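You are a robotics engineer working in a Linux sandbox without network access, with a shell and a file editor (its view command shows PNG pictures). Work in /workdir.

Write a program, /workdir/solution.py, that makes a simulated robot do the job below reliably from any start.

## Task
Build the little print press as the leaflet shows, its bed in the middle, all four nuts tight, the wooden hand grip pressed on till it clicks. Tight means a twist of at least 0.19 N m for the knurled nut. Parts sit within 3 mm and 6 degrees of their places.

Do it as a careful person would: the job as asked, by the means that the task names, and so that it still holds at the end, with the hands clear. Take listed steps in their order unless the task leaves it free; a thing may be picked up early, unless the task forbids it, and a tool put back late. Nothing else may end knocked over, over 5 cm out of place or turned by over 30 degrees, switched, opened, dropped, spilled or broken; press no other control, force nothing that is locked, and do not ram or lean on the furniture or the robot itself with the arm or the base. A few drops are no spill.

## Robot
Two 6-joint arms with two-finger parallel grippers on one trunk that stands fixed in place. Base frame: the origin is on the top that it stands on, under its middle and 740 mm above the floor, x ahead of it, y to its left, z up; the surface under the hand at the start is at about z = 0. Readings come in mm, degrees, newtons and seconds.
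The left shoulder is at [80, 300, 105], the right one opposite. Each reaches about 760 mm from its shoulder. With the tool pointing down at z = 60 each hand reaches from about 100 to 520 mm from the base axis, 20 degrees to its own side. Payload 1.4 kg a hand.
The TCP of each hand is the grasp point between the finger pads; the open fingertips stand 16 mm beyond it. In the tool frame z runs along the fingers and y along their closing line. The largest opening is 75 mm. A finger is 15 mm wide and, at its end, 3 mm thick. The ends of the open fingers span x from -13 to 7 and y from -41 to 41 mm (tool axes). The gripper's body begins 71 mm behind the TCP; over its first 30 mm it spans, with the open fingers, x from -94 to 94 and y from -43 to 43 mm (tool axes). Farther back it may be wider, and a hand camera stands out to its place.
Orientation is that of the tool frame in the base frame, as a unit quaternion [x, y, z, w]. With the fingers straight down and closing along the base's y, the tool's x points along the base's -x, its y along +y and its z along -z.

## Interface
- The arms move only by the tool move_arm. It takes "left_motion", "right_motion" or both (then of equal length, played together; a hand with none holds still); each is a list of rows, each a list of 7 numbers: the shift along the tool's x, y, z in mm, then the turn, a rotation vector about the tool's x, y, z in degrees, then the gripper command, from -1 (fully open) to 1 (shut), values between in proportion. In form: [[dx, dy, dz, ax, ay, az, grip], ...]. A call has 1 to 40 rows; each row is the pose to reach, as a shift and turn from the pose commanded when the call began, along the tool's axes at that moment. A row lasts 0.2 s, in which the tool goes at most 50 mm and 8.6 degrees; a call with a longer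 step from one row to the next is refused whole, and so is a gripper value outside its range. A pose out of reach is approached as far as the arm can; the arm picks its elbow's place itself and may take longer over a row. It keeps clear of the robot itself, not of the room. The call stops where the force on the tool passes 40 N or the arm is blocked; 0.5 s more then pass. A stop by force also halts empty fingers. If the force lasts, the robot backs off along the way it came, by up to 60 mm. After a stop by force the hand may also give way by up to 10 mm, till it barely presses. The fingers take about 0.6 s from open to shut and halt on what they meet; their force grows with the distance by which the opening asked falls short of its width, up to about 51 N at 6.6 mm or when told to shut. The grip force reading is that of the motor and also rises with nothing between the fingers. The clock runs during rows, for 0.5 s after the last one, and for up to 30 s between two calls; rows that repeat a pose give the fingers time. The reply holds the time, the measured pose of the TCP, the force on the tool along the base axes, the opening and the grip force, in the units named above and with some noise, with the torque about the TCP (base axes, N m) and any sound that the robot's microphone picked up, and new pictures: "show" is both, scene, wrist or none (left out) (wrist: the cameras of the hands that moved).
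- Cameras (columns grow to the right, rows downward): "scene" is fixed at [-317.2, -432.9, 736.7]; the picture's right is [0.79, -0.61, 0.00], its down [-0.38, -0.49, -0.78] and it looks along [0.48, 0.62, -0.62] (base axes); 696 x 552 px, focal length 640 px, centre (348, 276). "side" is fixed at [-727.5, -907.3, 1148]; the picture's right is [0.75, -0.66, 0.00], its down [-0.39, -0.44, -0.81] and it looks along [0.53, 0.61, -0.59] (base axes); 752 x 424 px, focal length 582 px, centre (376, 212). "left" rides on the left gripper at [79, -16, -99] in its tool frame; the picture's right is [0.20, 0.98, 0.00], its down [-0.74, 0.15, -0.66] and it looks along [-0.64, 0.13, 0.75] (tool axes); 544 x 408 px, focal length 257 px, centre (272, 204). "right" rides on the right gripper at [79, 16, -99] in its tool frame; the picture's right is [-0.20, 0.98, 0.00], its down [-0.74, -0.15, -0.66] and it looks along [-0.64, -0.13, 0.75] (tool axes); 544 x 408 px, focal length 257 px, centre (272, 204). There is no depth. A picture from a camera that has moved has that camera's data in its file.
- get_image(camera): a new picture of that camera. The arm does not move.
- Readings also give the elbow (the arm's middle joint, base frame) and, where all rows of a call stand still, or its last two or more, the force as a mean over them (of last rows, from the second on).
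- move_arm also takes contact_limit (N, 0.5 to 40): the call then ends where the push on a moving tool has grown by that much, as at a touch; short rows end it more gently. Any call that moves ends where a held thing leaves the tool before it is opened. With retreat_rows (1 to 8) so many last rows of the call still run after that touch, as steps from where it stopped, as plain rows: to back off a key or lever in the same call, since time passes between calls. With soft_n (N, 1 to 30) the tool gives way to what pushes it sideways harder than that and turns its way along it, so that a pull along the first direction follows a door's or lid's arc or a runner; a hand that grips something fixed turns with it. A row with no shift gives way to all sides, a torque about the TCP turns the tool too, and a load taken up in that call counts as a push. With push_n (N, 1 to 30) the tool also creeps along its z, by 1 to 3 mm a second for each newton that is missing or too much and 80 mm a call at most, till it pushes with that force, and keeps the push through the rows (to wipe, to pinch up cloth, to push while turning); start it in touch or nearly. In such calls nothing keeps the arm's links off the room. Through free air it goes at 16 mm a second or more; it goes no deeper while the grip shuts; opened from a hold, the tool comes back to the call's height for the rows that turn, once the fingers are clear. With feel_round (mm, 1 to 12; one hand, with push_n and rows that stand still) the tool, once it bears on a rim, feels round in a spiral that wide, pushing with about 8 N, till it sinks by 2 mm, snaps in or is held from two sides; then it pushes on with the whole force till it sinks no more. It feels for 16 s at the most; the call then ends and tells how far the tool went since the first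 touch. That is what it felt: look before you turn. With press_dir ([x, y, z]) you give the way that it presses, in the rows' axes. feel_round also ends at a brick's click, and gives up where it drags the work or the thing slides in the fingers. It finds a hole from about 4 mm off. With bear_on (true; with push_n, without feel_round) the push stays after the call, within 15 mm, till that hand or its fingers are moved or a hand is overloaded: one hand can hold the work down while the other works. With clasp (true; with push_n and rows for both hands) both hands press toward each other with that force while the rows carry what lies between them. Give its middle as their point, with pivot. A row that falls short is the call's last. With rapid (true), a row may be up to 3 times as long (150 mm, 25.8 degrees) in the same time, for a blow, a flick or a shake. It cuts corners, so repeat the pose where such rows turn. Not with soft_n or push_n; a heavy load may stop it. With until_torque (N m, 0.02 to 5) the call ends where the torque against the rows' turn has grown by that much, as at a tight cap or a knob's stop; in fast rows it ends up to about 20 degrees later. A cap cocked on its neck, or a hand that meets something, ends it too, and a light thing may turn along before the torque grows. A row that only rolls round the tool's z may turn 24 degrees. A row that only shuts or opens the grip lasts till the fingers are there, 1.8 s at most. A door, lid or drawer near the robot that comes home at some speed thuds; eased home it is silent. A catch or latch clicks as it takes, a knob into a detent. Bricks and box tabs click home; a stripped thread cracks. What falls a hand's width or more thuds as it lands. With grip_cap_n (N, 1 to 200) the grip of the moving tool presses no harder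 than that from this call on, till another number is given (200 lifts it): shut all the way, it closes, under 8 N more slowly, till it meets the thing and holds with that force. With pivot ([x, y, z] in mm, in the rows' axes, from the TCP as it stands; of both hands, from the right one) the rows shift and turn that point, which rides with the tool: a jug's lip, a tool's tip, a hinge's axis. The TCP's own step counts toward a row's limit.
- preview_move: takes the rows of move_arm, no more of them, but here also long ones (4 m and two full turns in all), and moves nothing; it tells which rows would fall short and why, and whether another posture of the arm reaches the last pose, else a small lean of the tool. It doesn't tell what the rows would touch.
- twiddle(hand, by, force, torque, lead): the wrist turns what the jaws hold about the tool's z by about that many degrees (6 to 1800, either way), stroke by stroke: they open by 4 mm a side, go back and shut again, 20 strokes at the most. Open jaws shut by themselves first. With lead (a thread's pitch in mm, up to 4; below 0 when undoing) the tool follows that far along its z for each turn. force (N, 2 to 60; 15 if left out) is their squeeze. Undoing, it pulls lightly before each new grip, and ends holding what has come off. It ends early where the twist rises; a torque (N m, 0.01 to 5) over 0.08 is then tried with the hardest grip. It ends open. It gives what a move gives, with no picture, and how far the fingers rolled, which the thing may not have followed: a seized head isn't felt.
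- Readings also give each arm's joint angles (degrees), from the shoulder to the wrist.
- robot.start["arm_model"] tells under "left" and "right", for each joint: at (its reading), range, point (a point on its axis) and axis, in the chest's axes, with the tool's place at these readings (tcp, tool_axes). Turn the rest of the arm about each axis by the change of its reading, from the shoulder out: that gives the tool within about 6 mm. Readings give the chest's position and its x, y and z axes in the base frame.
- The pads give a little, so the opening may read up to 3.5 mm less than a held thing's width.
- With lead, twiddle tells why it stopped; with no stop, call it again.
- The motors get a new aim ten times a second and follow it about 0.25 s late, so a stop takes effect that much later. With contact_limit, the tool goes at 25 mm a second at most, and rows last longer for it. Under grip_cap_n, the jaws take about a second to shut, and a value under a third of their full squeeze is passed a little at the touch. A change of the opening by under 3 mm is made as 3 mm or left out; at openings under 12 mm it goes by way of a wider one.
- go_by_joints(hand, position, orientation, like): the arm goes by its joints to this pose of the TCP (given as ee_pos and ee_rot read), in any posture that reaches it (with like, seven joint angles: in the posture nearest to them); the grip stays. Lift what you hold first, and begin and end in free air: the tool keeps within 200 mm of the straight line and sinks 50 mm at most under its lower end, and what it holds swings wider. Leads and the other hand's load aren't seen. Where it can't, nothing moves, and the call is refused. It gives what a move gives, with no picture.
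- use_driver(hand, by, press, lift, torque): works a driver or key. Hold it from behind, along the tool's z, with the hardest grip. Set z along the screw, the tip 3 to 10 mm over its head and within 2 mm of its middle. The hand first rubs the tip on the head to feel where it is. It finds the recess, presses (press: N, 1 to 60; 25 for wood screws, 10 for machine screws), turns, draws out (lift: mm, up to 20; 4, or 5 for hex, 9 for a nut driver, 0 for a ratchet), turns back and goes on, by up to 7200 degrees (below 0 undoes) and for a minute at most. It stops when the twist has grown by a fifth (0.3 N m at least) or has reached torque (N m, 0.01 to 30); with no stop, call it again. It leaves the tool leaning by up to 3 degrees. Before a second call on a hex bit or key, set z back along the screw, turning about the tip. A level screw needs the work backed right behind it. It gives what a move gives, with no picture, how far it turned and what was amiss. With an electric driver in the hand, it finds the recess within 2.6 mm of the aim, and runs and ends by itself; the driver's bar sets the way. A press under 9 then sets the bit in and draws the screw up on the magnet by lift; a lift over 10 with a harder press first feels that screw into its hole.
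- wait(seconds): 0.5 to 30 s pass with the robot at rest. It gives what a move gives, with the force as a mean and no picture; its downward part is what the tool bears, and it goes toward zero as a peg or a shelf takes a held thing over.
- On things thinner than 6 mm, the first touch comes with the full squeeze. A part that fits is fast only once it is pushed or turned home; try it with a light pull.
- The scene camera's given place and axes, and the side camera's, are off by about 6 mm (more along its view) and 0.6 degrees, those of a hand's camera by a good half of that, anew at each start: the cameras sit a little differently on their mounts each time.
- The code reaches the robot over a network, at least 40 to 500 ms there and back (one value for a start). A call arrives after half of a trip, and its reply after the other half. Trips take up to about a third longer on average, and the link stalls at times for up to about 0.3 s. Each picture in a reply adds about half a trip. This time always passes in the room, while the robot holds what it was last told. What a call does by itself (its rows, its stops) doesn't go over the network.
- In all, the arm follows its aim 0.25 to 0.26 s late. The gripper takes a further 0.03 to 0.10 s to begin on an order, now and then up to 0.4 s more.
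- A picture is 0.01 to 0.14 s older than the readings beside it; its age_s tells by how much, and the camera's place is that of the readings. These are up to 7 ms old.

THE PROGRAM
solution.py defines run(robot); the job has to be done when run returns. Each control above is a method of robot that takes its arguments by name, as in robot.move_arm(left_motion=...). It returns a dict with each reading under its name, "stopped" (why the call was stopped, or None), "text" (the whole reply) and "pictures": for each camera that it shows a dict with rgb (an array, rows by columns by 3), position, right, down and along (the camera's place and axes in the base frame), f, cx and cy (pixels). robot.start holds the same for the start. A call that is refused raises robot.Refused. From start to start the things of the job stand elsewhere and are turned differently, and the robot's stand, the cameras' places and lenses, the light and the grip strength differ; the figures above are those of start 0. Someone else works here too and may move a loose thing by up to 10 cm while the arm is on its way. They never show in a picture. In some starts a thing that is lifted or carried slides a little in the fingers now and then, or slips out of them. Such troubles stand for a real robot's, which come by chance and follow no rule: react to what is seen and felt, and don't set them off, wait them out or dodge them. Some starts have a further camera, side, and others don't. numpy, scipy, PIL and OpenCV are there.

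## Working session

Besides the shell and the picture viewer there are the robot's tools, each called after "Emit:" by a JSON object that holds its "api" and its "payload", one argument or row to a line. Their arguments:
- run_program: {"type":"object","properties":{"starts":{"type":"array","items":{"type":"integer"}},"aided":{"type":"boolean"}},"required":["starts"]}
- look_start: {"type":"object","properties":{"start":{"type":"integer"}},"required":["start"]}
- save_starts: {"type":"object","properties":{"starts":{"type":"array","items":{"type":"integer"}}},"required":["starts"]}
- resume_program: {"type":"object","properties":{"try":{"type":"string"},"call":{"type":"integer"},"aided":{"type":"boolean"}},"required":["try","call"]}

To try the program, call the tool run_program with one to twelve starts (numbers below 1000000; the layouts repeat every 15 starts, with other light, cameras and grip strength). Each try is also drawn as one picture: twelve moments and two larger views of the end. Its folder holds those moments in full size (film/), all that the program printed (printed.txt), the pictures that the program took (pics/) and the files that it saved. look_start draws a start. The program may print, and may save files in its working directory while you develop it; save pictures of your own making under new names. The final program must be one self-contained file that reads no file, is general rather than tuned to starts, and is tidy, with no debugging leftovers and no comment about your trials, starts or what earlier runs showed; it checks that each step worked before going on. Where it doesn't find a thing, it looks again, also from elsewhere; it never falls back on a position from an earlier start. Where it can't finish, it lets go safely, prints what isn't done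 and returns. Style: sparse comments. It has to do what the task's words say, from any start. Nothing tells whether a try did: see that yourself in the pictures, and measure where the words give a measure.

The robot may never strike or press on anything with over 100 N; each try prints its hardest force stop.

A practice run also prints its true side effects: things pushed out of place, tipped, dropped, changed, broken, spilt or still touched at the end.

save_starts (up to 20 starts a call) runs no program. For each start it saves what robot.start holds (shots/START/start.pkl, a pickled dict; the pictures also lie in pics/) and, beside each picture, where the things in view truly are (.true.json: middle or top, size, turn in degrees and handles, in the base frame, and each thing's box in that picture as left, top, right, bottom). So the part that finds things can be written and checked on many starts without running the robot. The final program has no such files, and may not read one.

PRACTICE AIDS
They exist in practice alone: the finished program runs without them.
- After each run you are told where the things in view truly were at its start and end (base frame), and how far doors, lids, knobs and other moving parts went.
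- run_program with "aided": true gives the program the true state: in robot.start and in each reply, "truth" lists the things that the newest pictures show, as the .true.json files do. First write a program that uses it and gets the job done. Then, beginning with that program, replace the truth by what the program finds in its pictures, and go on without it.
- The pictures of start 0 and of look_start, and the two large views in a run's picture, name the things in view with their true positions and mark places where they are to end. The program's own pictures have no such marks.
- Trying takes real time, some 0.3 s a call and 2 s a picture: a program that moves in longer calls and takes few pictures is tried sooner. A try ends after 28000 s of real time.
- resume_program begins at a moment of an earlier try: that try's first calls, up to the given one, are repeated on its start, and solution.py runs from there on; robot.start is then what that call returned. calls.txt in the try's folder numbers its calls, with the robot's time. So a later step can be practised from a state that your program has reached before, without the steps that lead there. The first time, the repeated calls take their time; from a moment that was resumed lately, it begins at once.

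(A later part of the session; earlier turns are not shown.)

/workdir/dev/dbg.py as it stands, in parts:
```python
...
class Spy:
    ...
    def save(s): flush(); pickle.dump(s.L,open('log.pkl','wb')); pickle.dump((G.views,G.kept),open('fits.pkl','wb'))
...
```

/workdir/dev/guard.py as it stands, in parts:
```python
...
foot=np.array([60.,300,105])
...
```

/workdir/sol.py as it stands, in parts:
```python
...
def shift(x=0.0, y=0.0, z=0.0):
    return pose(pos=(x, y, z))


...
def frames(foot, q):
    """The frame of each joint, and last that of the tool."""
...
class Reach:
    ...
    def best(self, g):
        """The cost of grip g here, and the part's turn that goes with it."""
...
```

```bash
cd /workdir; cat src/f_scene.py
```

```text
# ---------------------------------------------------------------- knowing where things are

class Thing:
    """A thing on the table (no parent), on the base or in a hand; local is its pose there."""

    def __init__(self, kind, local, parent=None):
        self.kind, self.local, self.parent = kind, local, parent
        self.sure, self.done, self.seat = True, False, None
        self.eye, self.nearest, self.evidence = None, np.inf, 0.0

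    @property
    def at(self):
        return self.parent.at @ self.local if self.parent else self.local


def leaflet_pose(x, y, yaw):
    return flat(x, y, 0, yaw) @ turn(1, 30)


class Leaflet:
    """Finds the standing leaflet by letting every picture vote for its outline."""

    def __init__(self):
        places = itertools.product(range(390, 620, 10), range(-330, 331, 15), range(-24, 25, 4))
        self.poses = np.array([leaflet_pose(*place) for place in places], np.float32)
        self.votes = np.zeros(len(self.poses))
        rim = [((0, y, z), (0, 0, way)) for y in np.linspace(-190, 190, 9) for z, way in ((0, 1), (301, -1))]
        rim += [((0, side * 210, z), (0, -side, 0)) for z in np.linspace(25, 270, 6) for side in (1, -1)]
        self.points = np.float32([[np.add(p, np.multiply(way, side * d)) for p, way in rim for d in (7, 16)] for side in (1, -1)])

    def vote(self, view, free):
        seen = np.float32(inv(view.camera)) @ self.poses
        paint = np.where(free, view.paint("paper"), np.nan).astype(np.float32)
        inside, outside = (cv2.remap(paint, np.float32(view.project(p @ seen[:, :3, :3].transpose(0, 2, 1) + seen[:, None, :3, 3])),
                                     None, cv2.INTER_NEAREST, borderValue=np.nan) for p in self.points)
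        self.votes += np.nansum(inside - outside, 1)

    def obstacles(self):
        return [(LEAFLET, self.poses[self.votes.argmax()].astype(float))] if self.votes.max() > 12 else []


class Scene:
    """The things found so far, and one Kalman filter for the errors of both arms and the base's pose."""

    def __init__(self, robot):
        self.robot = robot
        self.state = np.zeros(2 * len(ARM_DOUBT) + 6)
        self.doubt = np.diag(np.r_[ARM_DOUBT, ARM_DOUBT, np.zeros(6)] ** 2)
        self.slots = {side: np.arange(len(ARM_DOUBT)) + i * len(ARM_DOUBT) for i, side in enumerate(("left", "right"))}
        self.arms = [Arm(robot, side, self.state[slot[0]:slot[-1] + 1]) for side, slot in self.slots.items()]
        self.things, self.base, self.leaflet = [], None, Leaflet()
        self.trunk, self.stands = (trunk_shape([arm.foot for arm in self.arms]), np.eye(4)), {}
        self.fallen, self.hints = set(), []

    def other(self, arm):
        return self.arms[arm is self.arms[0]]

    def of(self, kind):
        return [thing for thing in self.things if thing.kind.family is kind]

    def missing(self):
        return [kind for kind in (BASE,) + PARTS if sum(t.sure and t.evidence > 0.8 for t in self.of(kind)) < kind.count]

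    def room(self, arm, skip=(), parked=False, other_q=None):
        other = self.other(arm)
        if other_q is None:
            other_q = park_joints(other) if parked else other.q
        obstacles = [(thing.kind.shape, thing.at) for thing in self.things if thing not in skip and thing is not arm.load]
        obstacles += [(kind.stand, at) for kind, at in self.stands.items()] + [self.trunk]
        obstacles += self.leaflet.obstacles() + other.body(other_q)
        # Beyond the things the table may end at a wall.
        return Room(arm, obstacles, max([415] + [thing.at[1, 3] + 125 for thing in self.things if thing.parent is None]))

    def hide(self, view, arms):
        """Rule out the trunk and these arms in a picture, but for a hand that holds something."""
        for shape, at in [self.trunk] + [part for arm in arms for part in arm.body(arm.q)[:1 if arm.load else 2]]:
            view.cover(view.free, shape.cages(), at, 2)

    def glance(self, picture):
        """Use a fixed camera's picture to find the leaflet, and for hints where to look."""
        view = View(picture)
        self.hide(view, self.arms)
        self.leaflet.vote(view, view.free > 0)
        self.search(None, view)

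    def calibrate(self, arm):
        """Find the camera's true seat from the outline of the open fingers."""
        fingers, view = Thing(FINGERS, np.eye(4), arm), arm.picture()
        note_view(view, arm)  #D
        return self.measure(arm, view, fingers, spread(0.12, 0.1), least=0.62)

    def look(self, arm):
        view = arm.picture()
        keep = np.exp(-np.linalg.norm(arm.read_q - arm.last_seen) / 30 - 0.01)
        passing = self.slots[arm.side][PASSING]
        self.state[passing] *= keep
        self.doubt[passing] *= keep
        self.doubt[:, passing] *= keep
        self.doubt[passing, passing] += (1 - keep ** 2) * ARM_DOUBT[PASSING] ** 2
        arm.last_seen = arm.read_q
        view.camera = arm.at @ arm.mount
        arm.mask(view)
        self.hide(view, [self.other(arm)])
        note_view(view, arm)  #D
        return view

    def slopes(self, arm, view, thing, at):
        """How the filter's state moves a thing in the picture, in the thing's own axes."""
        slopes, slot = np.zeros((6, len(self.state))), self.slots[arm.side]
        from_camera = -adjoint(inv(at) @ view.camera)
        slopes[:, slot[16:]] = from_camera
        if thing is None or thing.parent is not arm:
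            tool_slopes = jacobian(frames(arm.foot, arm.q)) @ arm.error_terms(arm.read_q)
            slopes[:, slot[:16]] = from_camera @ adjoint(inv(arm.mount)) @ tool_slopes
        giver = self.other(arm)
        if thing and thing.parent is giver:
            tool_slopes = jacobian(frames(giver.foot, giver.q)) @ giver.error_terms(giver.read_q)
            slopes[:, self.slots[giver.side][:16]] = adjoint(inv(thing.local)) @ tool_slopes
        if thing and self.base and self.base in (thing, thing.parent):
            slopes[:, -6:] = adjoint(inv(at) @ self.base.at)
        return slopes

    def occluders(self, view, thing, at):
        """What may hide a thing that is at this pose; what rests on it goes along with it."""
        back = inv(view.camera)
        near = [(t.kind.shape, at @ t.local if thing and t.parent is thing else t.at) for t in self.things if t is not thing and t.sure]
        near += [(kind.stand, place) for kind, place in self.stands.items() if kind is WHEEL]
        near += [arm.body(arm.q)[1] for arm in self.arms if arm.load and apart(arm.at @ arm.mount, view.camera)[0] > 40]
        return [(shape, back @ place) for shape, place in near if np.linalg.norm((place - at)[:3, 3]) < 230]

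    def learn(self, arm, view, thing, fit, own):
        """Share out what a fit tells between the filter and the thing, whose own doubt is given."""
        ray, size = inv(fit.seen)[:3, 3], thing.kind.size
        far = np.linalg.norm(ray)
        slopes = self.slopes(arm, view, thing, thing.at)
        noise = np.linalg.inv(fit.info + np.linalg.inv(spread(300, 300))) + spread(far / 1300, far / size / 8)
        scale = 0.25 * far / view.f / size + 0.008 * thing.kind.rolls + fit.shape.rough / size / max(fit.share, 0.25) / 2
        noise[:3, :3] += np.outer(ray, ray) * scale ** 2
        surprise = log6(inv(thing.at) @ view.camera @ fit.seen)
        weights = np.linalg.inv(slopes @ self.doubt @ slopes.T + own + noise)
        strain = surprise @ weights @ surprise
        note("   learn", thing.kind.name, "d", surprise[:3], np.degrees(surprise[3:]), "strain %.1f" % strain)  #D
        if strain > 60:
            return False
        gain = self.doubt @ slopes.T @ weights
        self.state += gain @ surprise
        self.doubt -= gain @ slopes @ self.doubt
        self.doubt = (self.doubt + self.doubt.T) / 2
        thing.local = thing.local @ exp6(own @ weights @ surprise)
        if self.base:
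            self.base.local = self.base.local @ exp6(self.state[-6:])
            self.state[-6:] = 0
        view.camera = arm.at @ arm.mount
        return True

    def floor(self, at):
        """The height of what a thing would lie on there."""
        below = [(kind.stand, place) for kind, place in self.stands.items()] + [(BASE.shape, t.at) for t in self.of(BASE) if t.sure]
        tops = [shape.centres[0, 2] + shape.halves[0, 2] for shape, place in below
                if np.all(np.abs((inv(place) @ at)[:2, 3] - shape.centres[0, :2]) < shape.halves[0, :2])]
        return max(tops, default=0.0)

    def places(self, kind, at, eye):
        """Poses on the line of sight from eye at which a thing would be borne, each with how unlikely it is."""
        def on(level):
            return shift(*(at[:3, 3] - eye) * (level - at[2, 3]) / (at[2, 3] - eye[2])) @ at

        lying = on(kind.rise if kind is BASE else self.floor(at) + kind.rise)
        if kind.home not in self.stands:
            return [(on(z), 0.0) for z in kind.perches] + [(lying, 0.07 * bool(kind.perches))]
        perched = on(kind.perches[-1])
        x, y = (inv(self.stands[kind.home]) @ perched)[:2, 3]
        off = np.hypot(x / 2, np.abs(np.subtract(kind.slots, y)).min())
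        if off > 25 or abs(perched[2, 3] - lying[2, 3]) < 1:
            return [(lying, 0.0)]
        return [(perched, 0.1 * ramp(off, 5, 14)), (lying, 0.08 * ramp(-off, -12, -4))]

    def measure(self, arm, view, thing, *doubts, least=0.55):
        """Fit a thing where it is expected, within ever wider doubts. Tells whether it was there."""
        kind, loose = thing.kind, thing.parent is None and thing is not self.base
        places, fits = [(thing.at, 0.0)], []
        if loose:
            places = self.places(kind, thing.at, thing.at[:3, 3] + UP if thing.eye is None else thing.eye)
            if kind in (BRASS, WHEEL):
                places += [(at @ turn(2, 180), odds + 0.03) for at, odds in places[:1]]
        for tier, own in enumerate(doubts):
            for at, odds in places:
                slopes = self.slopes(arm, view, thing, at)
                doubt = slopes @ self.doubt @ slopes.T + own + spread(0.4, 0.4)
                found = locate(view, kind.shape, inv(view.camera) @ at, doubt, self.occluders(view, thing, at), odds + 0.06 * tier)
                fits += [(fit, own) for fit in found]
            fit, own = max(fits, key=lambda option: option[0].merit(0.3 if loose else 0.05))
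            if fit.quality > 0.78 and fit.strain() < 25:
                break
        note_fit("measure", kind, fit)  #D
        if fit.quality < least or (loose and fit.colour < 0.15):
            return False
        if thing is self.base:
            self.doubt[-6:, -6:] += own
            own = np.zeros((6, 6))
        before, thing.local = thing.local, view.camera @ fit.guess if loose else thing.local
        if not self.learn(arm, view, thing, fit, own):
            thing.local = before
            return False
        if thing.parent is None:
            self.sighted(view, thing, fit)
        return True

    def sighted(self, view, thing, fit):
        kind, thing.eye = thing.kind, view.camera[:3, 3]
        thing.evidence += fit.quality * min(1, fit.share + 0.2)
        if kind.stand and abs(thing.at[2, 3] - kind.perches[0]) < 3 and apart(self.stands.get(kind, thing.at), thing.at)[0] < 45:
            self.stands[kind] = flat(*thing.at[:2, 3], 0, heading(thing.at))
            if kind is BRASS and not self.of(STEEL):
                # The steel roller is hard to tell from the wood that it mirrors: check the next cradle for it.
                self.things.append(Thing(STEEL, thing.at @ shift(y=STEEL.slots[0])))
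                self.things[-1].sure = False

    def forget(self, thing):
        self.things.remove(thing)
        if thing.evidence <= 1:
            self.stands.pop(thing.kind, None)
        else:
            self.hints += [(thing.kind.family, carry(shift(*thing.at[:2, 3]) @ turn(2, a), (70, 0, 8))) for a in range(0, 360, 60)]

    def in_view(self, view, thing):
        seen = inv(view.camera) @ thing.at
        if not 0 < seen[2, 3] < np.linalg.norm(seen[:3, 3]) < 250 + 2 * thing.kind.size:
            return False
        share = Outline(view, thing.kind.shape, seen, self.occluders(view, thing, thing.at)).share
        return share > (0.5 if self.base in (thing, thing.parent or thing) else 0.72)

    def scan(self, arm, view, things):
        """Check these loose things if the picture shows them, then search it for what is missing."""
        for thing in sorted(things, key=lambda t: -t.kind.size):
            if (thing.parent is None or not thing.sure) and self.in_view(view, thing):
                own = spread(3, 3) if thing.parent else lying_doubt(thing.kind, 3, 3)
                missed, thing.sure = not thing.sure, self.measure(arm, view, thing, own)
                if not thing.sure and (missed or 0 < thing.evidence < 0.8) and thing is not self.base:
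                    self.forget(thing)
        self.search(arm, view)

    def search(self, arm, view):
        """Look for missing things on each patch of their paint that nothing explains yet."""
        for colours in ALIKE:
            missing = self.missing()
            kinds = [kind for family in (BASE,) + PARTS for kind in [family] + family.tumbles * (family in self.fallen)
                     if kind.shape.colour in colours and (family in missing or len(colours) > 1)]
            if any(kind.family in missing for kind in kinds):
                for pixels in self.patches(view, colours):
                    self.identify(arm, view, pixels, kinds)

    def patches(self, view, colours):
        mask = np.uint8(np.max([view.paint(colour) for colour in colours], 0) > 0.45) * view.free
        for shape, at in [(t.kind.shape, t.at) for t in self.things if t.sure] + self.leaflet.obstacles():
            view.cover(mask, shape.cages(), at)
        mask = cv2.morphologyEx(mask, cv2.MORPH_OPEN, np.ones((2, 2)))
        count, labels, stats, _ = cv2.connectedComponentsWithStats(cv2.morphologyEx(mask, cv2.MORPH_CLOSE, np.ones((3, 3))))
        areas = stats[1:, cv2.CC_STAT_AREA]
        return [np.argwhere(labels == i + 1)[:, ::-1] for i in np.argsort(-areas)[:14] if areas[i] > 30]

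    def identify(self, arm, view, pixels, kinds):
        """Let these kinds compete for a patch; where none wins or it is too far off, keep it as a hint."""
        spot, options = view.on_level(pixels.mean(0), 12), []
        far = np.linalg.norm(spot - view.camera[:3, 3])
        for kind in kinds:
            level = min(self.places(kind, shift(*spot), view.camera[:3, 3]), key=lambda place: place[1])[0][2, 3]
            area = cv2.contourArea(cv2.convexHull(np.float32(view.project(carry(inv(view.camera) @ flat(*spot[:2], level, 45), kind.core)))))
            if not (within_reach(self.arms, spot) and 0.22 * area < len(pixels) < (8 if kind is GUIDE else 3) * area):
                continue
            self.hints.append((kind.family, spot))
            if arm and far < 290 + 2 * kind.size:
                options += [(score, kind, at) for score, at in proposals(view, kind, pixels, level)]
        options.sort(key=lambda option: -option[0])
        fits = [(self.fit_anew(arm, view, kind, at), kind) for score, kind, at in options[:5] if score > max(0.2, 0.6 * options[0][0])]
        fits = [(fit, kind) for fit, kind in fits if fit.colour > 0.25 and fit.share > (0.45 if kind is BASE else 0.6)]
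        if fits:
            fit, kind = max(fits, key=lambda option: option[0].merit() + 0.2 * option[0].covers(pixels) - 0.02 * (option[1].count == 0))
            if fit.quality > 0.64 + max(0, 0.8 - fit.share) * (kind is not BASE) and kind.family in self.missing():
                self.adopt(arm, view, kind, fit)

    def fit_anew(self, arm, view, kind, at):
        slopes, ray = self.slopes(arm, view, None, at), (inv(at) @ view.camera)[:3, 3]
        doubt, errors = spread(1.5 + kind.size / 35, (1, 1, 5)), slopes @ self.doubt @ slopes.T
        doubt[3:, 3:] += errors[3:, 3:]
        doubt[:3, :3] += np.outer(ray, ray) * ((errors[2, 2] + 16 * bool(kind.perches)) / ray[2] ** 2 + 0.01 ** 2)
        others = self.occluders(view, self.base if kind is BASE else None, at)
        fit = max(locate(view, kind.shape, inv(view.camera) @ at, doubt, others, rounds=1), key=Fit.merit)
        note_fit("anew", kind, fit)  #D
        return fit

    def adopt(self, arm, view, kind, fit):
        """Take a new find for a thing that had gone astray, or else for one not seen before."""
        seen = view.camera @ fit.seen
        at, _ = min(self.places(kind, seen, view.camera[:3, 3]), key=lambda place: apart(place[0], seen)[0] + 100 * place[1])
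        thing = Thing(kind, flat(*at[:3, 3], heading(at)))
        clash = [t for t in self.things if t.kind.shape.distance(carry(inv(t.at) @ thing.at, kind.core)).min() < -4]
        if any(t.sure and not (kind is BASE and t.parent) for t in clash):
            return
        own, old = lying_doubt(kind, 30, 20) + spread((0, 0, 4 * (kind is GUIDE)), 0), self.base
        if kind is BASE:
            self.base = thing
            self.doubt[-6:], self.doubt[:, -6:] = 0, 0
            self.doubt[-6:, -6:], own = own, np.zeros((6, 6))
        if not self.learn(arm, view, thing, fit, own):
            self.base = old
        elif kind is BASE and old:
            self.base, old.sure = old, True
            old.local = min((thing.local @ m for m, _ in BASE.turns), key=lambda m: apart(m, old.local)[1])
            self.doubt[-6:], self.doubt[:, -6:] = 0, 0
            self.doubt[-6:, -6:] = lying_doubt(BASE, 3, 2)
            self.sighted(view, old, fit)
        else:
            for ghost in clash:
                if not ghost.sure and ghost is not self.base:
                    self.forget(ghost)
            kin = self.of(kind.family)
            if len(kin) == kind.family.count:
                self.forget(min((t for t in kin if not t.sure or t.evidence <= 0.8), key=lambda t: (t.sure, apart(t.at, thing.at)[0])))
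            self.things.append(thing)
            self.sighted(view, thing, fit)
            thing.nearest = np.linalg.norm(fit.seen[:3, 3])
            note("found", kind.name, thing.at[:3, 3], heading(thing.at), "tumbled" * (kind.count == 0))  #D


def within_reach(arms, points):
    reach = np.min([np.linalg.norm((points - arm.foot)[..., :2], axis=-1) for arm in arms], 0)
    return (reach > 55) & (reach < 640) & (points[..., 0] > -100)


def lying_doubt(kind, mm, degrees):
    return spread((mm, mm, 0.7 if kind.perches else 0.2), (0.2, 0.2, degrees))


def held_doubt(thing, mm):
    """A held thing can slide and turn between the pads, but hardly out of their plane."""
    pads = adjoint(inv(thing.local) @ shift(z=8))
    return pads @ spread((mm, 0.25, mm), (0.5, 1.3 * mm, 0.5)) @ pads.T


def park_joints(arm):
    return np.array([8.0 * arm.sign, -25, 12, 78, 0, 0])
```

```bash
cd /workdir; cat src/c_vision.py
```

```text
# ---------------------------------------------------------------- pictures

def ramp(x, low, high):
    return np.clip((x - low) / (high - low), 0, 1)


# How much a pixel looks like each paint, from log(R/G), log(B/G) and log(G) less those of the table.
PAINTS = {
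    "teal": lambda a, b, g: ramp(-a, 0.4, 0.7),
    "red": lambda a, b, g: ramp(a, 0.32, 0.55),
    "yellow": lambda a, b, g: ramp(-b, 0.25, 0.55) * ramp(-a, -0.35, -0.25),
    "brass": lambda a, b, g: ramp(-b, 0.12, 0.35) * ramp(-a, -0.45, -0.3),
    "black": lambda a, b, g: ramp(b - a, 0.2, 0.45) * ramp(-g, 0.0, 0.35) * ramp(a, -0.6, -0.45),
    "grey": lambda a, b, g: ramp(b - a, 0.2, 0.45) * ramp(g, -0.85, -0.5) * ramp(a, -0.6, -0.45),
    "white": lambda a, b, g: ramp(b - a, 0.2, 0.42) * ramp(g, -0.3, 0.1) * ramp(a, -0.6, -0.45),
    "clay": lambda a, b, g: ramp(a + 0.4 * b, 0.05, 0.12) * ramp(-a, -0.45, -0.33) * ramp(g, -1.3, -0.9),
    "walnut": lambda a, b, g: ramp(-g + 2 * (a + 0.6 * b), 0.55, 1.0) * ramp(-a, -0.5, -0.35) * ramp(a, -0.13, -0.03),
    "pale": lambda a, b, g: ramp(b, 0.03, 0.1) * ramp(-b, -0.33, -0.25) * ramp(g, -0.3, -0.05),
    "paper": lambda a, b, g: ramp(b - a, 0.3, 0.48) * ramp(g, -0.7, -0.4),
}
GAMMA = 2.2


def blur(image, sigma):
    return cv2.GaussianBlur(image, (0, 0), sigma)


def lookup(image, uv, how=cv2.INTER_LINEAR):
    return cv2.remap(image, np.asarray(uv, np.float32), None, how, borderMode=cv2.BORDER_CONSTANT)


class View:
    """One picture, with the maps that searching and fitting need."""

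    def __init__(self, picture):
        self.rgb = np.asarray(picture["rgb"], np.float32)
        self.f, self.centre = picture["f"], np.array([picture["cx"], picture["cy"]]) - 0.5
        axes = np.c_[picture["right"], picture["down"], picture["along"]]
        self.camera = pose(Rotation.from_matrix(axes).as_matrix(), picture["position"])
        self.free = np.zeros(self.rgb.shape[:2], np.uint8)
        self.free[3:-3, 3:-3] = 1
        log = np.log(blur(self.rgb, 0.7) + 6)
        tint = np.dstack([log[..., 0] - log[..., 1], log[..., 2] - log[..., 1], log[..., 1]])
        wood = tint[::4, ::4].reshape(-1, 3)
        wood = wood[(np.abs(wood - (0.3, -0.52, 4.9)) < (0.13, 0.18, 0.75)).all(1)]
        self.tint = tint - np.float32(np.median(wood, 0) if len(wood) > 150 else (0.29, -0.48, 4.85))
        self.smooth = blur(self.rgb, 0.6)
        gx, gy = (cv2.Sobel(self.smooth, -1, *order, scale=1 / 8) for order in ((1, 0), (0, 1)))
        xx, yy, xy = (gx * gx).sum(2), (gy * gy).sum(2), (gx * gy).sum(2)
        self.grain = np.dstack([xx - yy, 2 * xy]) / (xx + yy + 60)[..., None]
        self.linear = blur(255 * (self.rgb / 255) ** GAMMA, 0.5)
        self.paints, self.maps = {}, {}

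    def paint(self, colour):
        if colour not in self.paints:
            self.paints[colour] = PAINTS[colour](*self.tint.transpose(2, 0, 1)).astype(np.float32)
        return self.paints[colour]

    def cues(self, colour, sigma):
        """The direction of the edges and the slope of a paint, blurred."""
        key = colour, round(3 * np.log(sigma))
        if key not in self.maps:
            paint = self.paint(colour) if colour else np.zeros_like(self.free, np.float32)
            maps = np.dstack([self.grain] + [cv2.Sobel(paint, -1, *order, scale=0.4) for order in ((1, 0), (0, 1))])
            sigma = np.exp(key[1] / 3)
            self.maps[key] = blur(maps * self.free[..., None], sigma) * np.float32(np.hypot(1, 0.7 * sigma))
        return self.maps[key]

    def project(self, points):
        return points[..., :2] / np.maximum(points[..., 2:], 1) * self.f + self.centre

    def rays(self, uv):
        uv = np.asarray(uv, float)
        return np.concatenate([(uv - self.centre) / self.f, np.ones_like(uv[..., :1])], -1)

    def on_level(self, uv, z):
        d = self.rays(uv) @ self.camera[:3, :3].T
        return self.camera[:3, 3] + d * (z - self.camera[2, 3]) / np.minimum(d[..., 2:], -1e-3)

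    def shows(self, points):
        return lookup(self.free, self.project(points)[None], cv2.INTER_NEAREST)[0] > 0

    def cover(self, mask, cages, at, margin=1):
        """Clear the mask within the hull of each set of points."""
        for points in cages:
            points = carry(inv(self.camera) @ at, points)
            points = points[points[:, 2] > 5]
            if len(points) > 2:
                hull = cv2.convexHull(np.int32(np.clip(self.project(points), -3000, 3000).round()))
                cv2.fillConvexPoly(mask, hull, 0)
                cv2.polylines(mask, [hull], True, 0, 2 * margin)


class Outline:
    """The edges of a shape that should show, given its pose in the camera's axes."""

    def __init__(self, view, shape, seen, others):
        eye = inv(seen)[:3, 3]
        points, tangents, outs, numbers = shape.edges(eye)
        self.whole = shape.entry(eye, points, -0.3).min(0, initial=np.inf) >= 1
        keep = self.whole & view.shows(carry(seen, points))
        for other, at in others:
            if keep.any():
                own = inv(at) @ seen
                hidden = other.entry(carry(own, eye), carry(own, points[keep]), 0.8).min(0) < 1
                keep[np.flatnonzero(keep)[hidden]] = False
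        self.share = keep.sum() / max(1, self.whole.sum())
        points, tangents, outs, numbers = points[keep], tangents[keep], outs[keep], numbers[keep]
        uv = view.project(carry(seen, points))
        along = view.project(carry(seen, points + 0.1 * tangents)) - uv
        length = np.linalg.norm(along, axis=1)
        keep = length > 0.008 * view.f / np.linalg.norm(eye)
        self.points, self.uv, self.outs = points[keep], uv[keep], outs[keep]
        self.members = numbers[keep, None] == np.unique(numbers[keep])
        self.weights = self.members @ (self.members.sum(0) + 3.0) ** -0.5
        self.normals = (along[keep] / length[keep, None])[:, ::-1] * (1, -1)
        self.inward = np.zeros(len(self.uv))
        if shape.colour and len(self.uv):
            for side in (1, -1):
                ends = carry(inv(seen), view.rays(self.uv + 1.2 * side * self.normals))
                hits = shape.entry(eye, ends)
                self.inward += side * (np.isfinite(hits.min(0)) & shape.painted[hits.argmin(0)])

    def slopes(self, view, seen):
        """How a small motion of the shape moves each edge across itself, in pixels."""
        p = carry(seen, self.points)
        push = np.c_[self.normals, -(self.normals * p[:, :2]).sum(1) / p[:, 2]] * view.f / p[:, 2:] @ seen[:3, :3]
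        return np.c_[push, np.cross(self.points, push)]

    def pattern(self, count):
        """Some of the samples, and the weights with which the picture's cues there count for a match."""
        pick = RNG.permutation(len(self.uv))[:count]
        (nx, ny), inward, weights = self.normals[pick].T, self.inward[pick], self.weights[pick, None]
        return pick, np.float32(np.c_[nx * nx - ny * ny, 2 * nx * ny, inward * nx, inward * ny] * weights / weights.sum()).ravel()

    def match(self, view, reach):
        """Offset and strength of the nearest clear edge across each sample."""
        t = np.arange(-reach - 1.5, reach + 1.51, 0.5)
        across = self.uv[:, None] + t[:, None] * self.normals[:, None]
        along = self.normals[:, None, ::-1] * (1, -1)
        slope = []
        for image in (view.smooth, view.linear):
            profile = sum(lookup(image, across + k * along, cv2.INTER_CUBIC) for k in (-1, 0, 1)) / 3
            slope.append(np.linalg.norm(profile[:, 2:] - profile[:, :-2], axis=2))
        t, rows = t[2:-2], np.arange(len(self.uv))
        before, here, after = slope[1][:, :-2], slope[1][:, 1:-1], slope[1][:, 2:]
        strength = slope[0][:, 1:-1] * ((here >= before) & (here > after))
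        best = (np.sqrt(strength) * np.exp(-(t / reach) ** 2)).argmax(1)
        a, b, c = before[rows, best], here[rows, best], after[rows, best]
        offset = t[best] + 0.25 * (a - c) / np.minimum(a - 2 * b + c, -1e-6)
        return offset, np.sqrt(ramp(strength[rows, best], 3.5, 24))


def search_pose(view, colour, line, guess, doubt, tried):
    """The pose within the doubt at which an outline matches best, away from those tried before."""
    slopes, prior = line.slopes(view, guess), np.linalg.inv(doubt)
    gain = slopes.T @ slopes / len(slopes)
    pick, weights = line.pattern(170)
    points = line.points[pick]
    tries = RNG.multivariate_normal(np.zeros(6), doubt * 1.5, 1600)
    tries[0] = 0
    sigma = np.clip(np.sqrt(np.trace(gain @ doubt)) / 3, 1.2, 6)
    while True:
        rot = guess[:3, :3] @ Rotation.from_rotvec(tries[:, 3:]).as_matrix()
        uv = view.project(points @ rot.transpose(0, 2, 1) + carry(guess, tries[:, :3])[:, None])
        score = lookup(view.cues(colour, sigma), uv).reshape(len(tries), -1) @ weights
        score -= 0.005 * ((tries @ prior) * tries).sum(1)
        for other in tried:
            score -= np.abs((tries - log6(inv(guess) @ other)) @ slopes[pick].T).max(1) < 3 + sigma
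        best = tries[np.argsort(-score)[:24]]
        if sigma < 0.9:
            return guess @ exp6(best[0])
        near = np.linalg.inv(prior * 2 + gain * 3 / sigma ** 2)
        tries = np.vstack([best, np.repeat(best, 28, 0) + RNG.multivariate_normal(np.zeros(6), near, 24 * 28)])
        sigma *= 0.7


def locate(view, shape, guess, doubt, others, odds=0.0, rounds=3):
    """Fits from the guess and from searches round it, first with the paint's help and then by the edges alone."""
    line, fits = Outline(view, shape, guess, others), [Fit(view, shape, guess, doubt, others, odds, guess)]
    for i in range(rounds if len(line.uv) >= 12 else 0):
        if i == 0 or max(fit.quality for fit in fits) < 0.9:
            start = search_pose(view, None if i else shape.colour, line, guess, doubt, [fit.seen for fit in fits[2:]])
            fits.append(Fit(view, shape, guess, doubt, others, odds, start))
    return fits


class Fit:
    """A shape's pose in the camera's axes, drawn from a start to the nearest edges of a picture."""

    def __init__(self, view, shape, guess, doubt, others, odds, start):
        self.view, self.shape, self.others, self.odds = view, shape, others, odds
        self.guess, self.seen, self.prior = guess, start, np.linalg.inv(doubt)
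        self.info, self.quality, self.colour, self.share = np.zeros((6, 6)), 0.0, 0.0, 0.0
        self.refine()

    def refine(self):
        view = self.view
        rough = self.shape.rough * view.f / np.linalg.norm(self.seen[:3, 3])
        for reach in np.add((2.5, 2.0, 1.5, 1.5), rough):
            line = self.outline = Outline(view, self.shape, self.seen, self.others)
            if len(line.uv) < 12:
                self.info, self.quality = np.zeros((6, 6)), 0.0
                return
            offset, strength = line.match(view, reach)
            slopes, x = line.slopes(view, self.seen), np.zeros(7)
            # Shading makes rods look thinner or thicker: that is the seventh unknown.
            slopes = np.c_[slopes, (slopes[:, :3] * line.outs).sum(1)]
            pull = np.r_[self.prior @ log6(inv(self.guess) @ self.seen), 0]
            for _ in range(4):
                weight = strength ** 2 / (1 + ((offset - slopes @ x) / (0.4 * reach)) ** 2) ** 2 / 0.3 ** 2
                # The samples of one edge share part of their error.
                shared = weight[:, None] * line.members
                weighted = weight[:, None] * slopes - shared @ (shared.T @ slopes / (shared.sum(0)[:, None] + 0.25 ** -2))
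                info = weighted.T @ slopes + np.diag([0] * 6 + [3.0])
                x = np.linalg.solve(info + np.pad(self.prior, (0, 1)), weighted.T @ offset - pull)
            self.info = info[:6, :6] - np.outer(info[:6, 6], info[:6, 6]) / info[6, 6]
            self.seen = self.seen @ exp6(x[:6])
            self.quality = np.average(np.minimum(1, 2 * strength) * (np.abs(offset - slopes @ x) < 0.8 + rough / 2), weights=line.weights)
        self.share = line.share
        if self.shape.colour:
            self.weigh_colour()

    def strain(self):
        away = log6(inv(self.guess) @ self.seen)
        return away @ self.prior @ away

    def merit(self, paint=0.3):
        return self.quality + paint * self.colour - 0.006 * self.strain() - self.odds

    def covers(self, pixels):
        """The share of these pixels that the shape accounts for."""
        back = inv(self.seen)
        return np.isfinite(self.shape.entry(back[:3, 3], carry(back, self.view.rays(pixels[::5])), 1).min(0)).mean()

    def weigh_colour(self):
        """How much more of the paint lies inside the outline than just outside it."""
        view, line = self.view, self.outline
        rim = line.inward != 0
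        if rim.any():
            inward = (line.inward[:, None] * line.normals)[rim]
            inside, deeper, outside = lookup(view.paint(self.shape.colour), [line.uv[rim] + k * inward for k in (2, 5, -2.5)])
            self.colour = np.mean(np.maximum(inside, deeper) - outside)


def proposals(view, kind, pixels, level):
    """Poses at which a thing of this kind matches the picture best, on this patch of paint."""
    centre = kind.core.mean(0)
    middle = view.on_level(pixels.mean(0), level + centre[2])
    size = kind.size * view.f / np.linalg.norm(middle - view.camera[:3, 3])
    spots = pixels[RNG.integers(len(pixels), size=260)] + RNG.normal(0, size / 30, (260, 2))
    spots[:100] = pixels.mean(0) + RNG.normal(0, size / 16, (100, 2))
    cues, found = view.cues(kind.shape.colour, np.clip(size / 32, 1.2, 6)), []
    for yaw in range(0, kind.period, 10) if kind.period > 20 else (0,):
        seen = inv(view.camera) @ flat(*middle, yaw) @ shift(*-centre)
        line = Outline(view, kind.shape, seen, ())
        if line.share > 0.45 and len(line.uv) >= 12:
            pick, weights = line.pattern(130)
            scores = lookup(cues, line.uv[pick] - pixels.mean(0) + spots[:, None]).reshape(len(spots), -1) @ weights
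            found.append((scores.max(), yaw, flat(*view.on_level(spots[scores.argmax()], level + centre[2]), yaw) @ shift(*-centre)))
    best = []
    for score, yaw, at in sorted(found, key=lambda option: -option[0]):
        if all(abs(wrap(yaw - other[1], kind.period)) > 25 and score > 0.7 * other[0] for other in best):
            best.append((score, yaw, at))
    return [(score, at) for score, _, at in best[:3]]
```

```bash
cd /workdir; cat dev/guard.py; cat /tmp/g2.py; cat dev/dbg.py; cat dev/e.sh dev/o.sh dev/build.sh dev/ed.py; cat dev/fake.py
```

```text
import sys,pickle,re; sys.path[:0]=['/workdir','/workdir/dev']
import dbg; from sol import *
foot=np.array([60.,300,105])
D=sum((pickle.load(open(f'/workdir/runs/028_start{s}/guard.pkl','rb')) for s in (49,50)),[])
B=[];FREE=[];why=collections.Counter()
for qs,r,op in D:
    m=re.search(r'\(row (\d+): ([^;]*);',r)
    if not m: why['ok']+=1; FREE.append((qs[-1],op)); continue
    i=int(m.group(1))-1; why[m.group(2)[:30],i>10]+=1
    if 'body' in m.group(2) and i>10: B.append((qs[i-1],qs[i],op))
def feats(q,op):
    chain=frames(foot,q); hand=placed(chain[-1],hand_balls(1,op)); links=link_balls(chain)
    own=carry(inv(chain[1]),hand[:,:3]); own[:,2]-=np.clip(own[:,2],0,264)
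    d=np.linalg.norm(own,axis=1)-hand[:,3]-40; t=trunk_shape([foot]).distance(hand[:,:3])-hand[:,3]
    return d.min(),t.min(),trunk_shape([foot]).distance(links[:,:3]).min()
if __name__=='__main__':
    print(why,len(B))
    X=np.array([(*feats(a,op),*frames(foot,a)[-1][:3,3],*a,op) for a,b,op in B]); near=np.linalg.norm(X[:,3:5]-foot[:2],axis=1)<np.linalg.norm(X[:,3:5],axis=1)
    print('foot',near.sum(),np.percentile(np.minimum(X[near,0],X[near,1]),[0,5,25,50,75,95,100]))
    print('mast',(~near).sum(),np.percentile(X[~near,1],[0,5,25,50,75,95,100]) if (~near).any() else 0)
    F=np.array([(*feats(a,op),*frames(foot,a)[-1][:3,3]) for a,op in FREE]); nf=np.linalg.norm(F[:,3:5]-foot[:2],axis=1)<np.linalg.norm(F[:,3:5],axis=1)
    print('free foot',np.percentile(F[nf,:2].min(1),[0,5,25,50]),'free mast',np.percentile(F[~nf,1],[0,5,25,50]))
    for lo in range(-120,120,30):
        s=near&(X[:,11]>=lo)&(X[:,11]<lo+30); print(lo,s.sum(),np.percentile(X[s,0],[5,25,50,75,95]))
import sys; sys.path[:0]=['/workdir','/workdir/dev']
from guard import *
from scipy.optimize import least_squares
def prep(qs):
    ch=[frames(foot,q) for q in qs]; T=np.array([c[-1] for c in ch]); return np.linalg.inv([c[1] for c in ch])@T,np.linalg.inv([c[0] for c in ch])@T,shift(*-foot)@T
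B=[b for b in B if np.linalg.norm(frames(foot,b[0])[-1][:2,3]-foot[:2])<np.linalg.norm(frames(foot,b[0])[-1][:2,3])]
A0=prep([(a+b)/2 for a,b,op in B]); A1=prep([(a+b)/2+3*(a-b) for a,b,op in B]); OP=np.array([b[2] for b in B])
def model(p,K,A,detail=False):
    hs=p[12:].reshape(K,4); P=np.c_[hs[:,:3],np.ones(K)].T
    a,b,c=((x@P)[:,:3] for x in A)
    a=a-np.array([p[0],0,0])[:,None]; a[:,2]-=np.clip(a[:,2],p[1],264)
    d1=np.linalg.norm(a,axis=1)-40-hs[:,3]
    b1=b.copy(); b1[:,2]-=np.clip(b1[:,2],-105,p[2]); d2=np.linalg.norm(b1,axis=1)-p[3]-hs[:,3]
    b2=b-np.array([p[4],0,p[5]])[:,None]; b2[:,1]-=np.clip(b2[:,1],-p[6],p[6]); d3=np.linalg.norm(b2,axis=1)-p[7]-hs[:,3]
    c[:,0]-=np.clip(c[:,0],-p[8],p[8]); c[:,1]-=np.clip(c[:,1],-p[9],p[9]); c[:,2]-=p[10]; d4=np.linalg.norm(c,axis=1)-p[11]-hs[:,3]
    d=np.stack([d1,d2,d3,d4],1)
    return d if detail else d.min((1,2))
def res(p,K): d=model(p,K,A0); return d*14.4/np.maximum(model(p,K,A1)-d,4)
rng=np.random.default_rng(int(sys.argv[1])); best=None
for it in range(8):
    H=np.array([(0,40,8,15),(0,-40,8,15),(-85,35,-75,25),(-85,-35,-75,25),(0,40,-70,25),(0,-40,-70,25),(85,-17,-107,35),(-44,0,-130,40),(-44,0,-200,40),(-44,0,-40,30)],float)
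    K=len(H); p0=np.r_[0,0,-60,45,15,0,10,45,10,70,-105,30,H.ravel()]; p=p0+rng.normal(0,5,len(p0))
    r=least_squares(lambda p:np.r_[res(p,K),(p-p0)*.08],p,loss='soft_l1',f_scale=2,max_nfev=40)
    if best is None or r.cost<best.cost: best=r
p=best.x; d=model(p,K,A0,True); e=res(p,K); print(best.cost,p[:12].round(),np.percentile(e,[0,1,5,25,50,75,95,99,100]))
w=d.reshape(len(d),-1).argmin(1)
for k in range(K): print(p[12:].reshape(K,4)[k].round(),[int((w==j*K+k).sum()) for j in range(4)],'gap effect %.1f'%(np.median(e[(w%K==k)&(OP<50)])-np.median(e[(w%K==k)&(OP>50)])) if (w%K==k).sum()>20 else '')
for i in np.argsort(-e)[:8]: print(e[i].round(),B[i][0].round(),OP[i],A0[2][i][:3,3].round())
import numpy as np, cv2, os, time, pickle
np.set_printoptions(precision=2,suppress=True,linewidth=200)
class G: scene=None; f=None; n=0; view=None; img=None; quiet=False; calls=0; clock=0; save=True; t0=time.time(); fits=[]; views={}
def fmt(a):
    if isinstance(a,(float,np.floating)): return '%.2f'%a
    return str(a)
def note(*a):
    if G.quiet: return
    if G.f is None: G.f=open('out.txt','w')
    G.f.write('[%d %.0f] '%(G.calls,G.clock)+' '.join(fmt(x) for x in a)+'\n'); G.f.flush()
def flush():
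    if G.img is not None and G.save:
        os.makedirs('views',exist_ok=True); cv2.imwrite('views/%03d.jpg'%G.n,G.img[::-1,::-1],[1,92]); G.img=None
def note_view(view,arm):
    flush(); G.n+=1; G.view=view; G.views[G.n]=dict(camera=view.camera.copy(),free=np.packbits(view.free),tool=arm.at,side=arm.side,gap=arm.gap,call=len(G.spy.L)-1)
    im=(255*(view.rgb[:,:,::-1]/255.)**.8).astype('u1'); G.img=cv2.resize(im,None,fx=2,fy=2,interpolation=cv2.INTER_CUBIC)
    note('view',G.n,arm.side,'tcp',arm.at[:3,3],'gap',arm.gap,'q',arm.read_q.round())
def note_fit(tag,kind,fit):
    import sol
    at=fit.view.camera@fit.seen
    G.fits.append((tag,kind.name,fit.quality,fit.colour,fit.share,at)); keep_fit(tag,kind,fit)
    note('  ',tag,kind.name,'q %.2f c %.2f s %.2f'%(fit.quality,fit.colour,fit.share),at[:3,3].round(1),'yaw %.1f'%sol.heading(at),'far %.0f'%np.linalg.norm(fit.seen[:3,3]))
    if G.img is not None and (tag!='anew' or fit.quality>.55):
        col=(0,255,0) if fit.quality>.62 else (255,0,255)
        for q in sol.Outline(fit.view,fit.shape,fit.seen,fit.others).uv: cv2.circle(G.img,tuple(np.int32(np.round(((q+.5)*2-.5)*16))),9,col,-1,cv2.LINE_AA,4)
class Spy:
    def __init__(s,robot): G.spy=s; s.r=robot; s.start=robot.start; s.Refused=robot.Refused; s.L=[('start',{},robot.start)]
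    def __getattr__(s,name):
        def call(**k):
            r=getattr(s.r,name)(**k); G.calls+=1; G.clock=r.get('clock',G.clock); s.L.append((name,k,r))
            snd=[l for l in r['text'].split('\n') if 'sound' in l or 'hear' in l or 'microphone' in l]
            if snd: note('SOUND',snd)
            return r
        return call
    def save(s): flush(); pickle.dump(s.L,open('log.pkl','wb')); pickle.dump((G.views,G.kept),open('fits.pkl','wb'))
def keep_fit(tag,kind,fit):
    import sol
    names={id(k.shape):('shape',k.name) for k in (sol.BASE,)+sol.PARTS}; names.update({id(k.stand):('stand',k.name) for k in sol.PARTS if k.stand})
    held=any(a.load and a.load.kind is kind and sol.apart(a.load.at,fit.view.camera@fit.guess)[0]<12 for a in G.scene.arms) if G.scene else False
    G.kept.append((G.n,tag,kind.name,fit.quality,fit.seen,fit.view.camera.copy(),dict(guess=fit.guess,prior=fit.prior,held=held,own=kind.family is kind,others=[(names.get(id(s)),a) for s,a in fit.others])))
G.kept=[]
def _consts():
    import sol
    return {k.name:k for k in (sol.BASE,sol.FINGERS)+sol.PARTS}
def note_state(job):
    G.scene=job.scene
    if G.quiet: return
    C=_consts(); ids={id(v):k for k,v in C.items()}; ids[id(job.robot)]='robot'
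    class P(pickle.Pickler):
        def persistent_id(s,o): return ids.get(id(o))
    os.makedirs('states',exist_ok=True); lf=job.scene.leaflet; poses,lf.poses=lf.poses,None
    P(open('states/%d.pkl'%G.calls,'wb')).dump(job); lf.poses=poses
def load_state(path,robot):
    import sol
    C=_consts(); C['robot']=robot
    class U(pickle.Unpickler):
        def persistent_load(s,k): return C[k]
    job=U(open(path,'rb')).load(); sc=job.scene; sc.leaflet.poses=sol.Leaflet().poses
    for a in sc.arms: slot=sc.slots[a.side]; a.errors=sc.state[slot[0]:slot[-1]+1]
    G.calls=int(os.path.basename(path)[:-4]); return job
# e.sh run [from] [lines]: events only
sh /workdir/dev/o.sh $1 "${2:-PLAN}" 5000 | grep -v "measure\|view\|stop\|THING\|File\|~~\|  self\.\|\^^" | sed 's/ grip \[.*\] / p/' | cut -c1-${4:-120}| head -${3:-70}
# o.sh run from-pattern lines
f=$(ls -d /workdir/runs/$1*)/out.txt
grep -v "anew\|learn" $f | sed 's/stopped in row/row/; s/: the force on the tool changed.*got//; s/bearing block//; s/guide roller//' | awk -v p="$2" 'f||$0~p{f=1;print}' | uniq | cut -c1-${4:-170} | head -${3:-60}
cd /workdir; cat src/*.py > sol.py; printf '\nfrom dbg import note, note_view, note_fit, note_state\n' >> sol.py
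cat src/*.py | grep -v '#D$' > final.py
def sub(f,a,b,n=1):
    f='/workdir/src/'+{p[0]:p for p in __import__('os').listdir('/workdir/src')}[f] if len(f)==1 else f
    s=open(f).read(); assert s.count(a)>=1,(f,a); assert n==0 or s.count(a)==1,('many',f,a); open(f,'w').write(s.replace(a,b))
def cut(f,a,b,new):
    "replace from the start of a up to (not including) b; b None = end"
    f='/workdir/src/'+{p[0]:p for p in __import__('os').listdir('/workdir/src')}[f]
    s=open(f).read(); i=s.index(a); j=len(s) if b is None else s.index(b,i+1); open(f,'w').write(s[:i]+new+s[j:])
# planner-only check of all layouts, with true places
import sys; sys.path[:0]=['/workdir','/workdir/dev']
import sol,dbg,pickle,time
from sol import *
from truth import truth
dbg.G.quiet=True
NAME={'press base':BASE,'short bearing block':SHORT,'tall bearing block':TALL,'yoke':YOKE,'plain steel roller':STEEL,'brass drive roller':BRASS,'white guide roller':GUIDE,'press bed':BED,'lino block':LINO,'knurled nut':NUT}
def setup(s):
    class R: start=pickle.load(open(f'/workdir/shots/{s}/start.pkl','rb'))
    job=Job(R); sc=job.scene
    for c in ('scene','side'): sc.glance(R.start['pictures'][c])
    for t in truth(s):
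        k=NAME[t['name']]; x,y,z=t['centre']; yaw=t['yaw']+(0 if k is BASE else 90)
        if k in(STEEL,BRASS,GUIDE): yaw=-90 if z>15 else -90+RNG.normal(0,12)
        else: z=t['foot_top_z'][0]
        if k is BRASS: y+=9.5; br=(x,y)
        th=Thing(k,flat(x,y,z,yaw)); sc.things.append(th)
        if k.stand: sc.stands[k]=flat(x,y,0,yaw)
        if k is BASE: sc.base=th
    sc.things.append(Thing(WHEEL,flat(br[0]-45,br[1]-156,31,-90))); sc.stands[WHEEL]=flat(br[0]-44,br[1]-155,0,-90)
    from bed import EXTRA
    sc.things+=[Thing(NUT,flat(*p,0,0)) for p in EXTRA.get(s%15,[])]
    while len(sc.of(NUT))<4: sc.things.append(Thing(NUT,flat(br[0]+190,br[1]-140-40*len(sc.of(NUT)),0,0)))
    for a in sc.arms: a.read_q=park_joints(a)
    return job
def pitch(g): return np.degrees(np.arccos(-g[2,2]))*np.sign(-g[2,0])
if __name__=='__main__':
  for s in map(int,sys.argv[1:]):
    job=setup(s); sc=job.scene; out=[]; t0=time.time()
    for kind in PARTS:
        n=0
        while sum(t.done for t in sc.of(kind))<kind.count and n<kind.count*3:
            n+=1
            if kind is BRASS and n==1: job.seats[BRASS]=axle_sides(sc); out.append('sides%d'%len(job.seats[BRASS]))
            for pinch in range(3):
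                m=plan(sc,[t for t in sc.of(kind) if not t.done],job.seats[kind],pinch)
                if m: break
            if pinch: out.append('pinch%d'%pinch)
            if m is None:
                out.append(kind.name[:5]+':NONE')
                for t,se in zip([t for t in sc.of(kind) if not t.done],job.seats[kind]): t.local,t.parent,t.done=se,sc.base,True
                break
            arm,th=m.source.arm,m.source.thing; seat=m.goal.seat is not None
            q0=joints(arm.foot,th.at@m.take@m.grip@shift(z=-STANDOFF)); r0=sc.room(arm).route(park_joints(arm),q0,arm.hand(75))
            q1=joints(arm.foot,shift(z=LIFT)@th.at@m.take@m.grip)
            th.local,th.parent,arm.load=inv(m.grip),arm,th
            way,rise=way_in(kind,m.goal.seat) if seat else (UP,LIFT)
            q2=joints(arm.foot,shift(*(sc.base.at[:3,:3]@way*rise))@m.goal.at@m.put@m.grip); r1=sc.room(arm).route(q1,q2,arm.hand(kind.width)); arm.load=None
            if seat:
                th.local,th.parent,th.done=m.goal.seat,sc.base,True
                job.seats[kind]=[x for x in job.seats[kind] if x is not m.goal.seat]
                if kind is BRASS: job.seats[WHEEL]=[x for x in WHEEL.seats if x[0,0]*m.goal.seat[0,0]>0]
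            else: th.local,th.parent=m.goal.at,None
            out.append(f"{kind.name[:4]}{arm.side[0].upper()}{'' if seat else '>T'} {m.cost:.1f}/{pitch(m.grip):.0f}"+('!r0' if r0 is None else '')+('!r1' if r1 is None else ''))
    print(s,'%.0fs'%(time.time()-t0),' | '.join(out),flush=True)
```

```bash
cd /workdir; cat > dev/g3.py <<'E'
import sys; sys.path[:0]=['/workdir','/workdir/dev']
from guard import *
from scipy.optimize import least_squares
def prep(qs):
    ch=[frames(foot,q) for q in qs]; T=np.array([c[-1] for c in ch]); return np.linalg.inv([c[1] for c in ch])@T,np.linalg.inv([c[0] for c in ch])@T,shift(*-foot)@T
B=[b for b in B if np.linalg.norm(frames(foot,b[0])[-1][:2,3]-foot[:2])<np.linalg.norm(frames(foot,b[0])[-1][:2,3])]
A0=prep([(a+b)/2 for a,b,op in B]); A1=prep([(a+b)/2+3*(a-b) for a,b,op in B]); OP=np.array([b[2] for b in B])
NF=3
def balls(p,op):
    hs=p[12:].reshape(-1,4); f=hs[:NF]; r=hs[NF:]
    F=np.tile(f,(len(op),1,1)); F[:,:,1]+=op[:,None]/2
    return np.concatenate([F,F*(1,-1,1,1),np.tile(r,(len(op),1,1))],1)
def model(p,A,op,detail=False):
    hs=balls(p,op); P=np.concatenate([hs[...,:3],np.ones_like(hs[...,:1])],2).transpose(0,2,1); R=hs[...,3]
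    a,b,c=((x@P)[:,:3] for x in A)
    a=a-np.array([p[0],0,0])[:,None]; a[:,2]-=np.clip(a[:,2],p[1],264)
    d1=np.linalg.norm(a,axis=1)-40-R
    b1=b.copy(); b1[:,2]-=np.clip(b1[:,2],-105,p[2]); d2=np.linalg.norm(b1,axis=1)-p[3]-R
    b2=b-np.array([p[4],0,p[5]])[:,None]; b2[:,1]-=np.clip(b2[:,1],-p[6],p[6]); d3=np.linalg.norm(b2,axis=1)-p[7]-R
    c[:,0]-=np.clip(c[:,0],-p[8],p[8]); c[:,1]-=np.clip(c[:,1],-p[9],p[9]); c[:,2]-=p[10]; d4=np.linalg.norm(c,axis=1)-p[11]-R
    d=np.stack([d1,d2,d3,d4],1)
    return d if detail else d.min((1,2))
def res(p): d=model(p,A0,OP); return d*14.4/np.maximum(model(p,A1,OP)-d,4)
if __name__=='__main__':
  rng=np.random.default_rng(int(sys.argv[1])); best=None
  for it in range(8):
    H=np.array([(0,2,2,17),(-7,7,-53,26),(-60,7,-55,20),(85,-19,-108,23),(-44,0,-130,40),(-44,0,-90,50)],float)
    p0=np.r_[-10,0,-60,45,10,-3,5,48,5,75,-65,27,H.ravel()]; p=p0+rng.normal(0,5,len(p0))
    r=least_squares(lambda p:np.r_[res(p),(p-p0)*.08],p,loss='soft_l1',f_scale=2,max_nfev=40)
    if best is None or r.cost<best.cost: best=r
  p=best.x; d=model(p,A0,OP,True); e=res(p); print(len(e),best.cost,p[:12].round(),np.percentile(e,[0,1,5,25,50,75,95,99,100])); K=d.shape[2]
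  w=d.reshape(len(d),-1).argmin(1); H=balls(p,np.zeros(1))[0]
  for k in range(K): print(H[k].round(),[int((w==j*K+k).sum()) for j in range(4)])
  for i in np.argsort(-e)[:8]: print(e[i].round(),B[i][0].round(),OP[i],A0[2][i][:3,3].round())
  np.save('/tmp/gp%s.npy'%sys.argv[1],p)
E
(OMP_NUM_THREADS=1 timeout 500 python dev/g3.py 1 > /tmp/a1 &  OMP_NUM_THREADS=1 timeout 500 python dev/g3.py 2 > /tmp/a2; wait); cat /tmp/a1 /tmp/a2
```

```text
1275 6542.732518029109 [ -9. -15. -59.  29.   8.  -3.  -1.  49.  12.  78. -62.  24.] [-21.44 -13.36  -8.05  -2.81   0.07   2.72   8.65  13.33  44.35]
[ 2.  2.  2. 14.] [37, 0, 37, 121]
[ -2.  13. -51.  20.] [39, 0, 123, 16]
[-35. -12. -53.  44.] [17, 0, 40, 28]
[ 2. -2.  2. 14.] [25, 0, 29, 111]
[ -2. -13. -51.  20.] [38, 0, 102, 20]
[-35.  12. -53.  44.] [11, 0, 46, 24]
[  85.  -20. -109.   22.] [261, 0, 126, 4]
[ -44.    0. -130.   40.] [0, 0, 0, 0]
[ -6.  37. -70.  14.] [11, 0, 9, 0]
44.0 [-99.   1.  27.  85.  20.   7.] 25.0 [  38. -144.    8.]
33.0 [-54. -33.  43.  75. -30.  46.] 75.0 [  23. -123.    1.]
31.0 [-90. -51.  41.  81. -38.  54.] 25.0 [-75. -91.  44.]
23.0 [ 99. -30.  45.  73. -20.  40.] 75.0 [ 12. 115. -17.]
21.0 [37. 10. 38. 78.  8. 37.] 75.0 [ 54. 103. -50.]
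19.0 [-153.  -54.   43.   63.   -2.    1.] 75.0 [-133.  -63.   43.]
16.0 [-95. -31.  60.  65.  39. -64.] 75.0 [ 64. -99. -65.]
16.0 [-106.  -38.   50.   77.   42.  -58.] 75.0 [  54. -107.   -7.]
1275 6570.503218717634 [-10. -15. -46.  39.   8.  -2.  -1.  48.  12.  78. -62.  23.] [-21.42 -13.49  -8.02  -2.74   0.04   2.75   8.73  13.7   44.41]
[ 2.  2.  2. 14.] [41, 0, 36, 121]
[ -1.  15. -51.  19.] [46, 0, 122, 13]
[-35. -13. -53.  44.] [18, 0, 39, 25]
[ 2. -2.  2. 14.] [28, 1, 28, 111]
[ -1. -15. -51.  19.] [38, 0, 99, 19]
[-35.  13. -53.  44.] [11, 0, 43, 27]
[  85.  -20. -109.   23.] [261, 0, 126, 4]
[ -43.   -0. -130.   39.] [0, 0, 0, 0]
[-27.   6. -75.  44.] [12, 0, 4, 2]
44.0 [-99.   1.  27.  85.  20.   7.] 25.0 [  38. -144.    8.]
33.0 [-54. -33.  43.  75. -30.  46.] 75.0 [  23. -123.    1.]
32.0 [-90. -51.  41.  81. -38.  54.] 25.0 [-75. -91.  44.]
23.0 [ 99. -30.  45.  73. -20.  40.] 75.0 [ 12. 115. -17.]
21.0 [37. 10. 38. 78.  8. 37.] 75.0 [ 54. 103. -50.]
20.0 [-153.  -54.   43.   63.   -2.    1.] 75.0 [-133.  -63.   43.]
18.0 [-95. -31.  60.  65.  39. -64.] 75.0 [ 64. -99. -65.]
17.0 [ 86. -15.  54.  66.  36. -82.] 75.0 [-55. 114. -76.]
```

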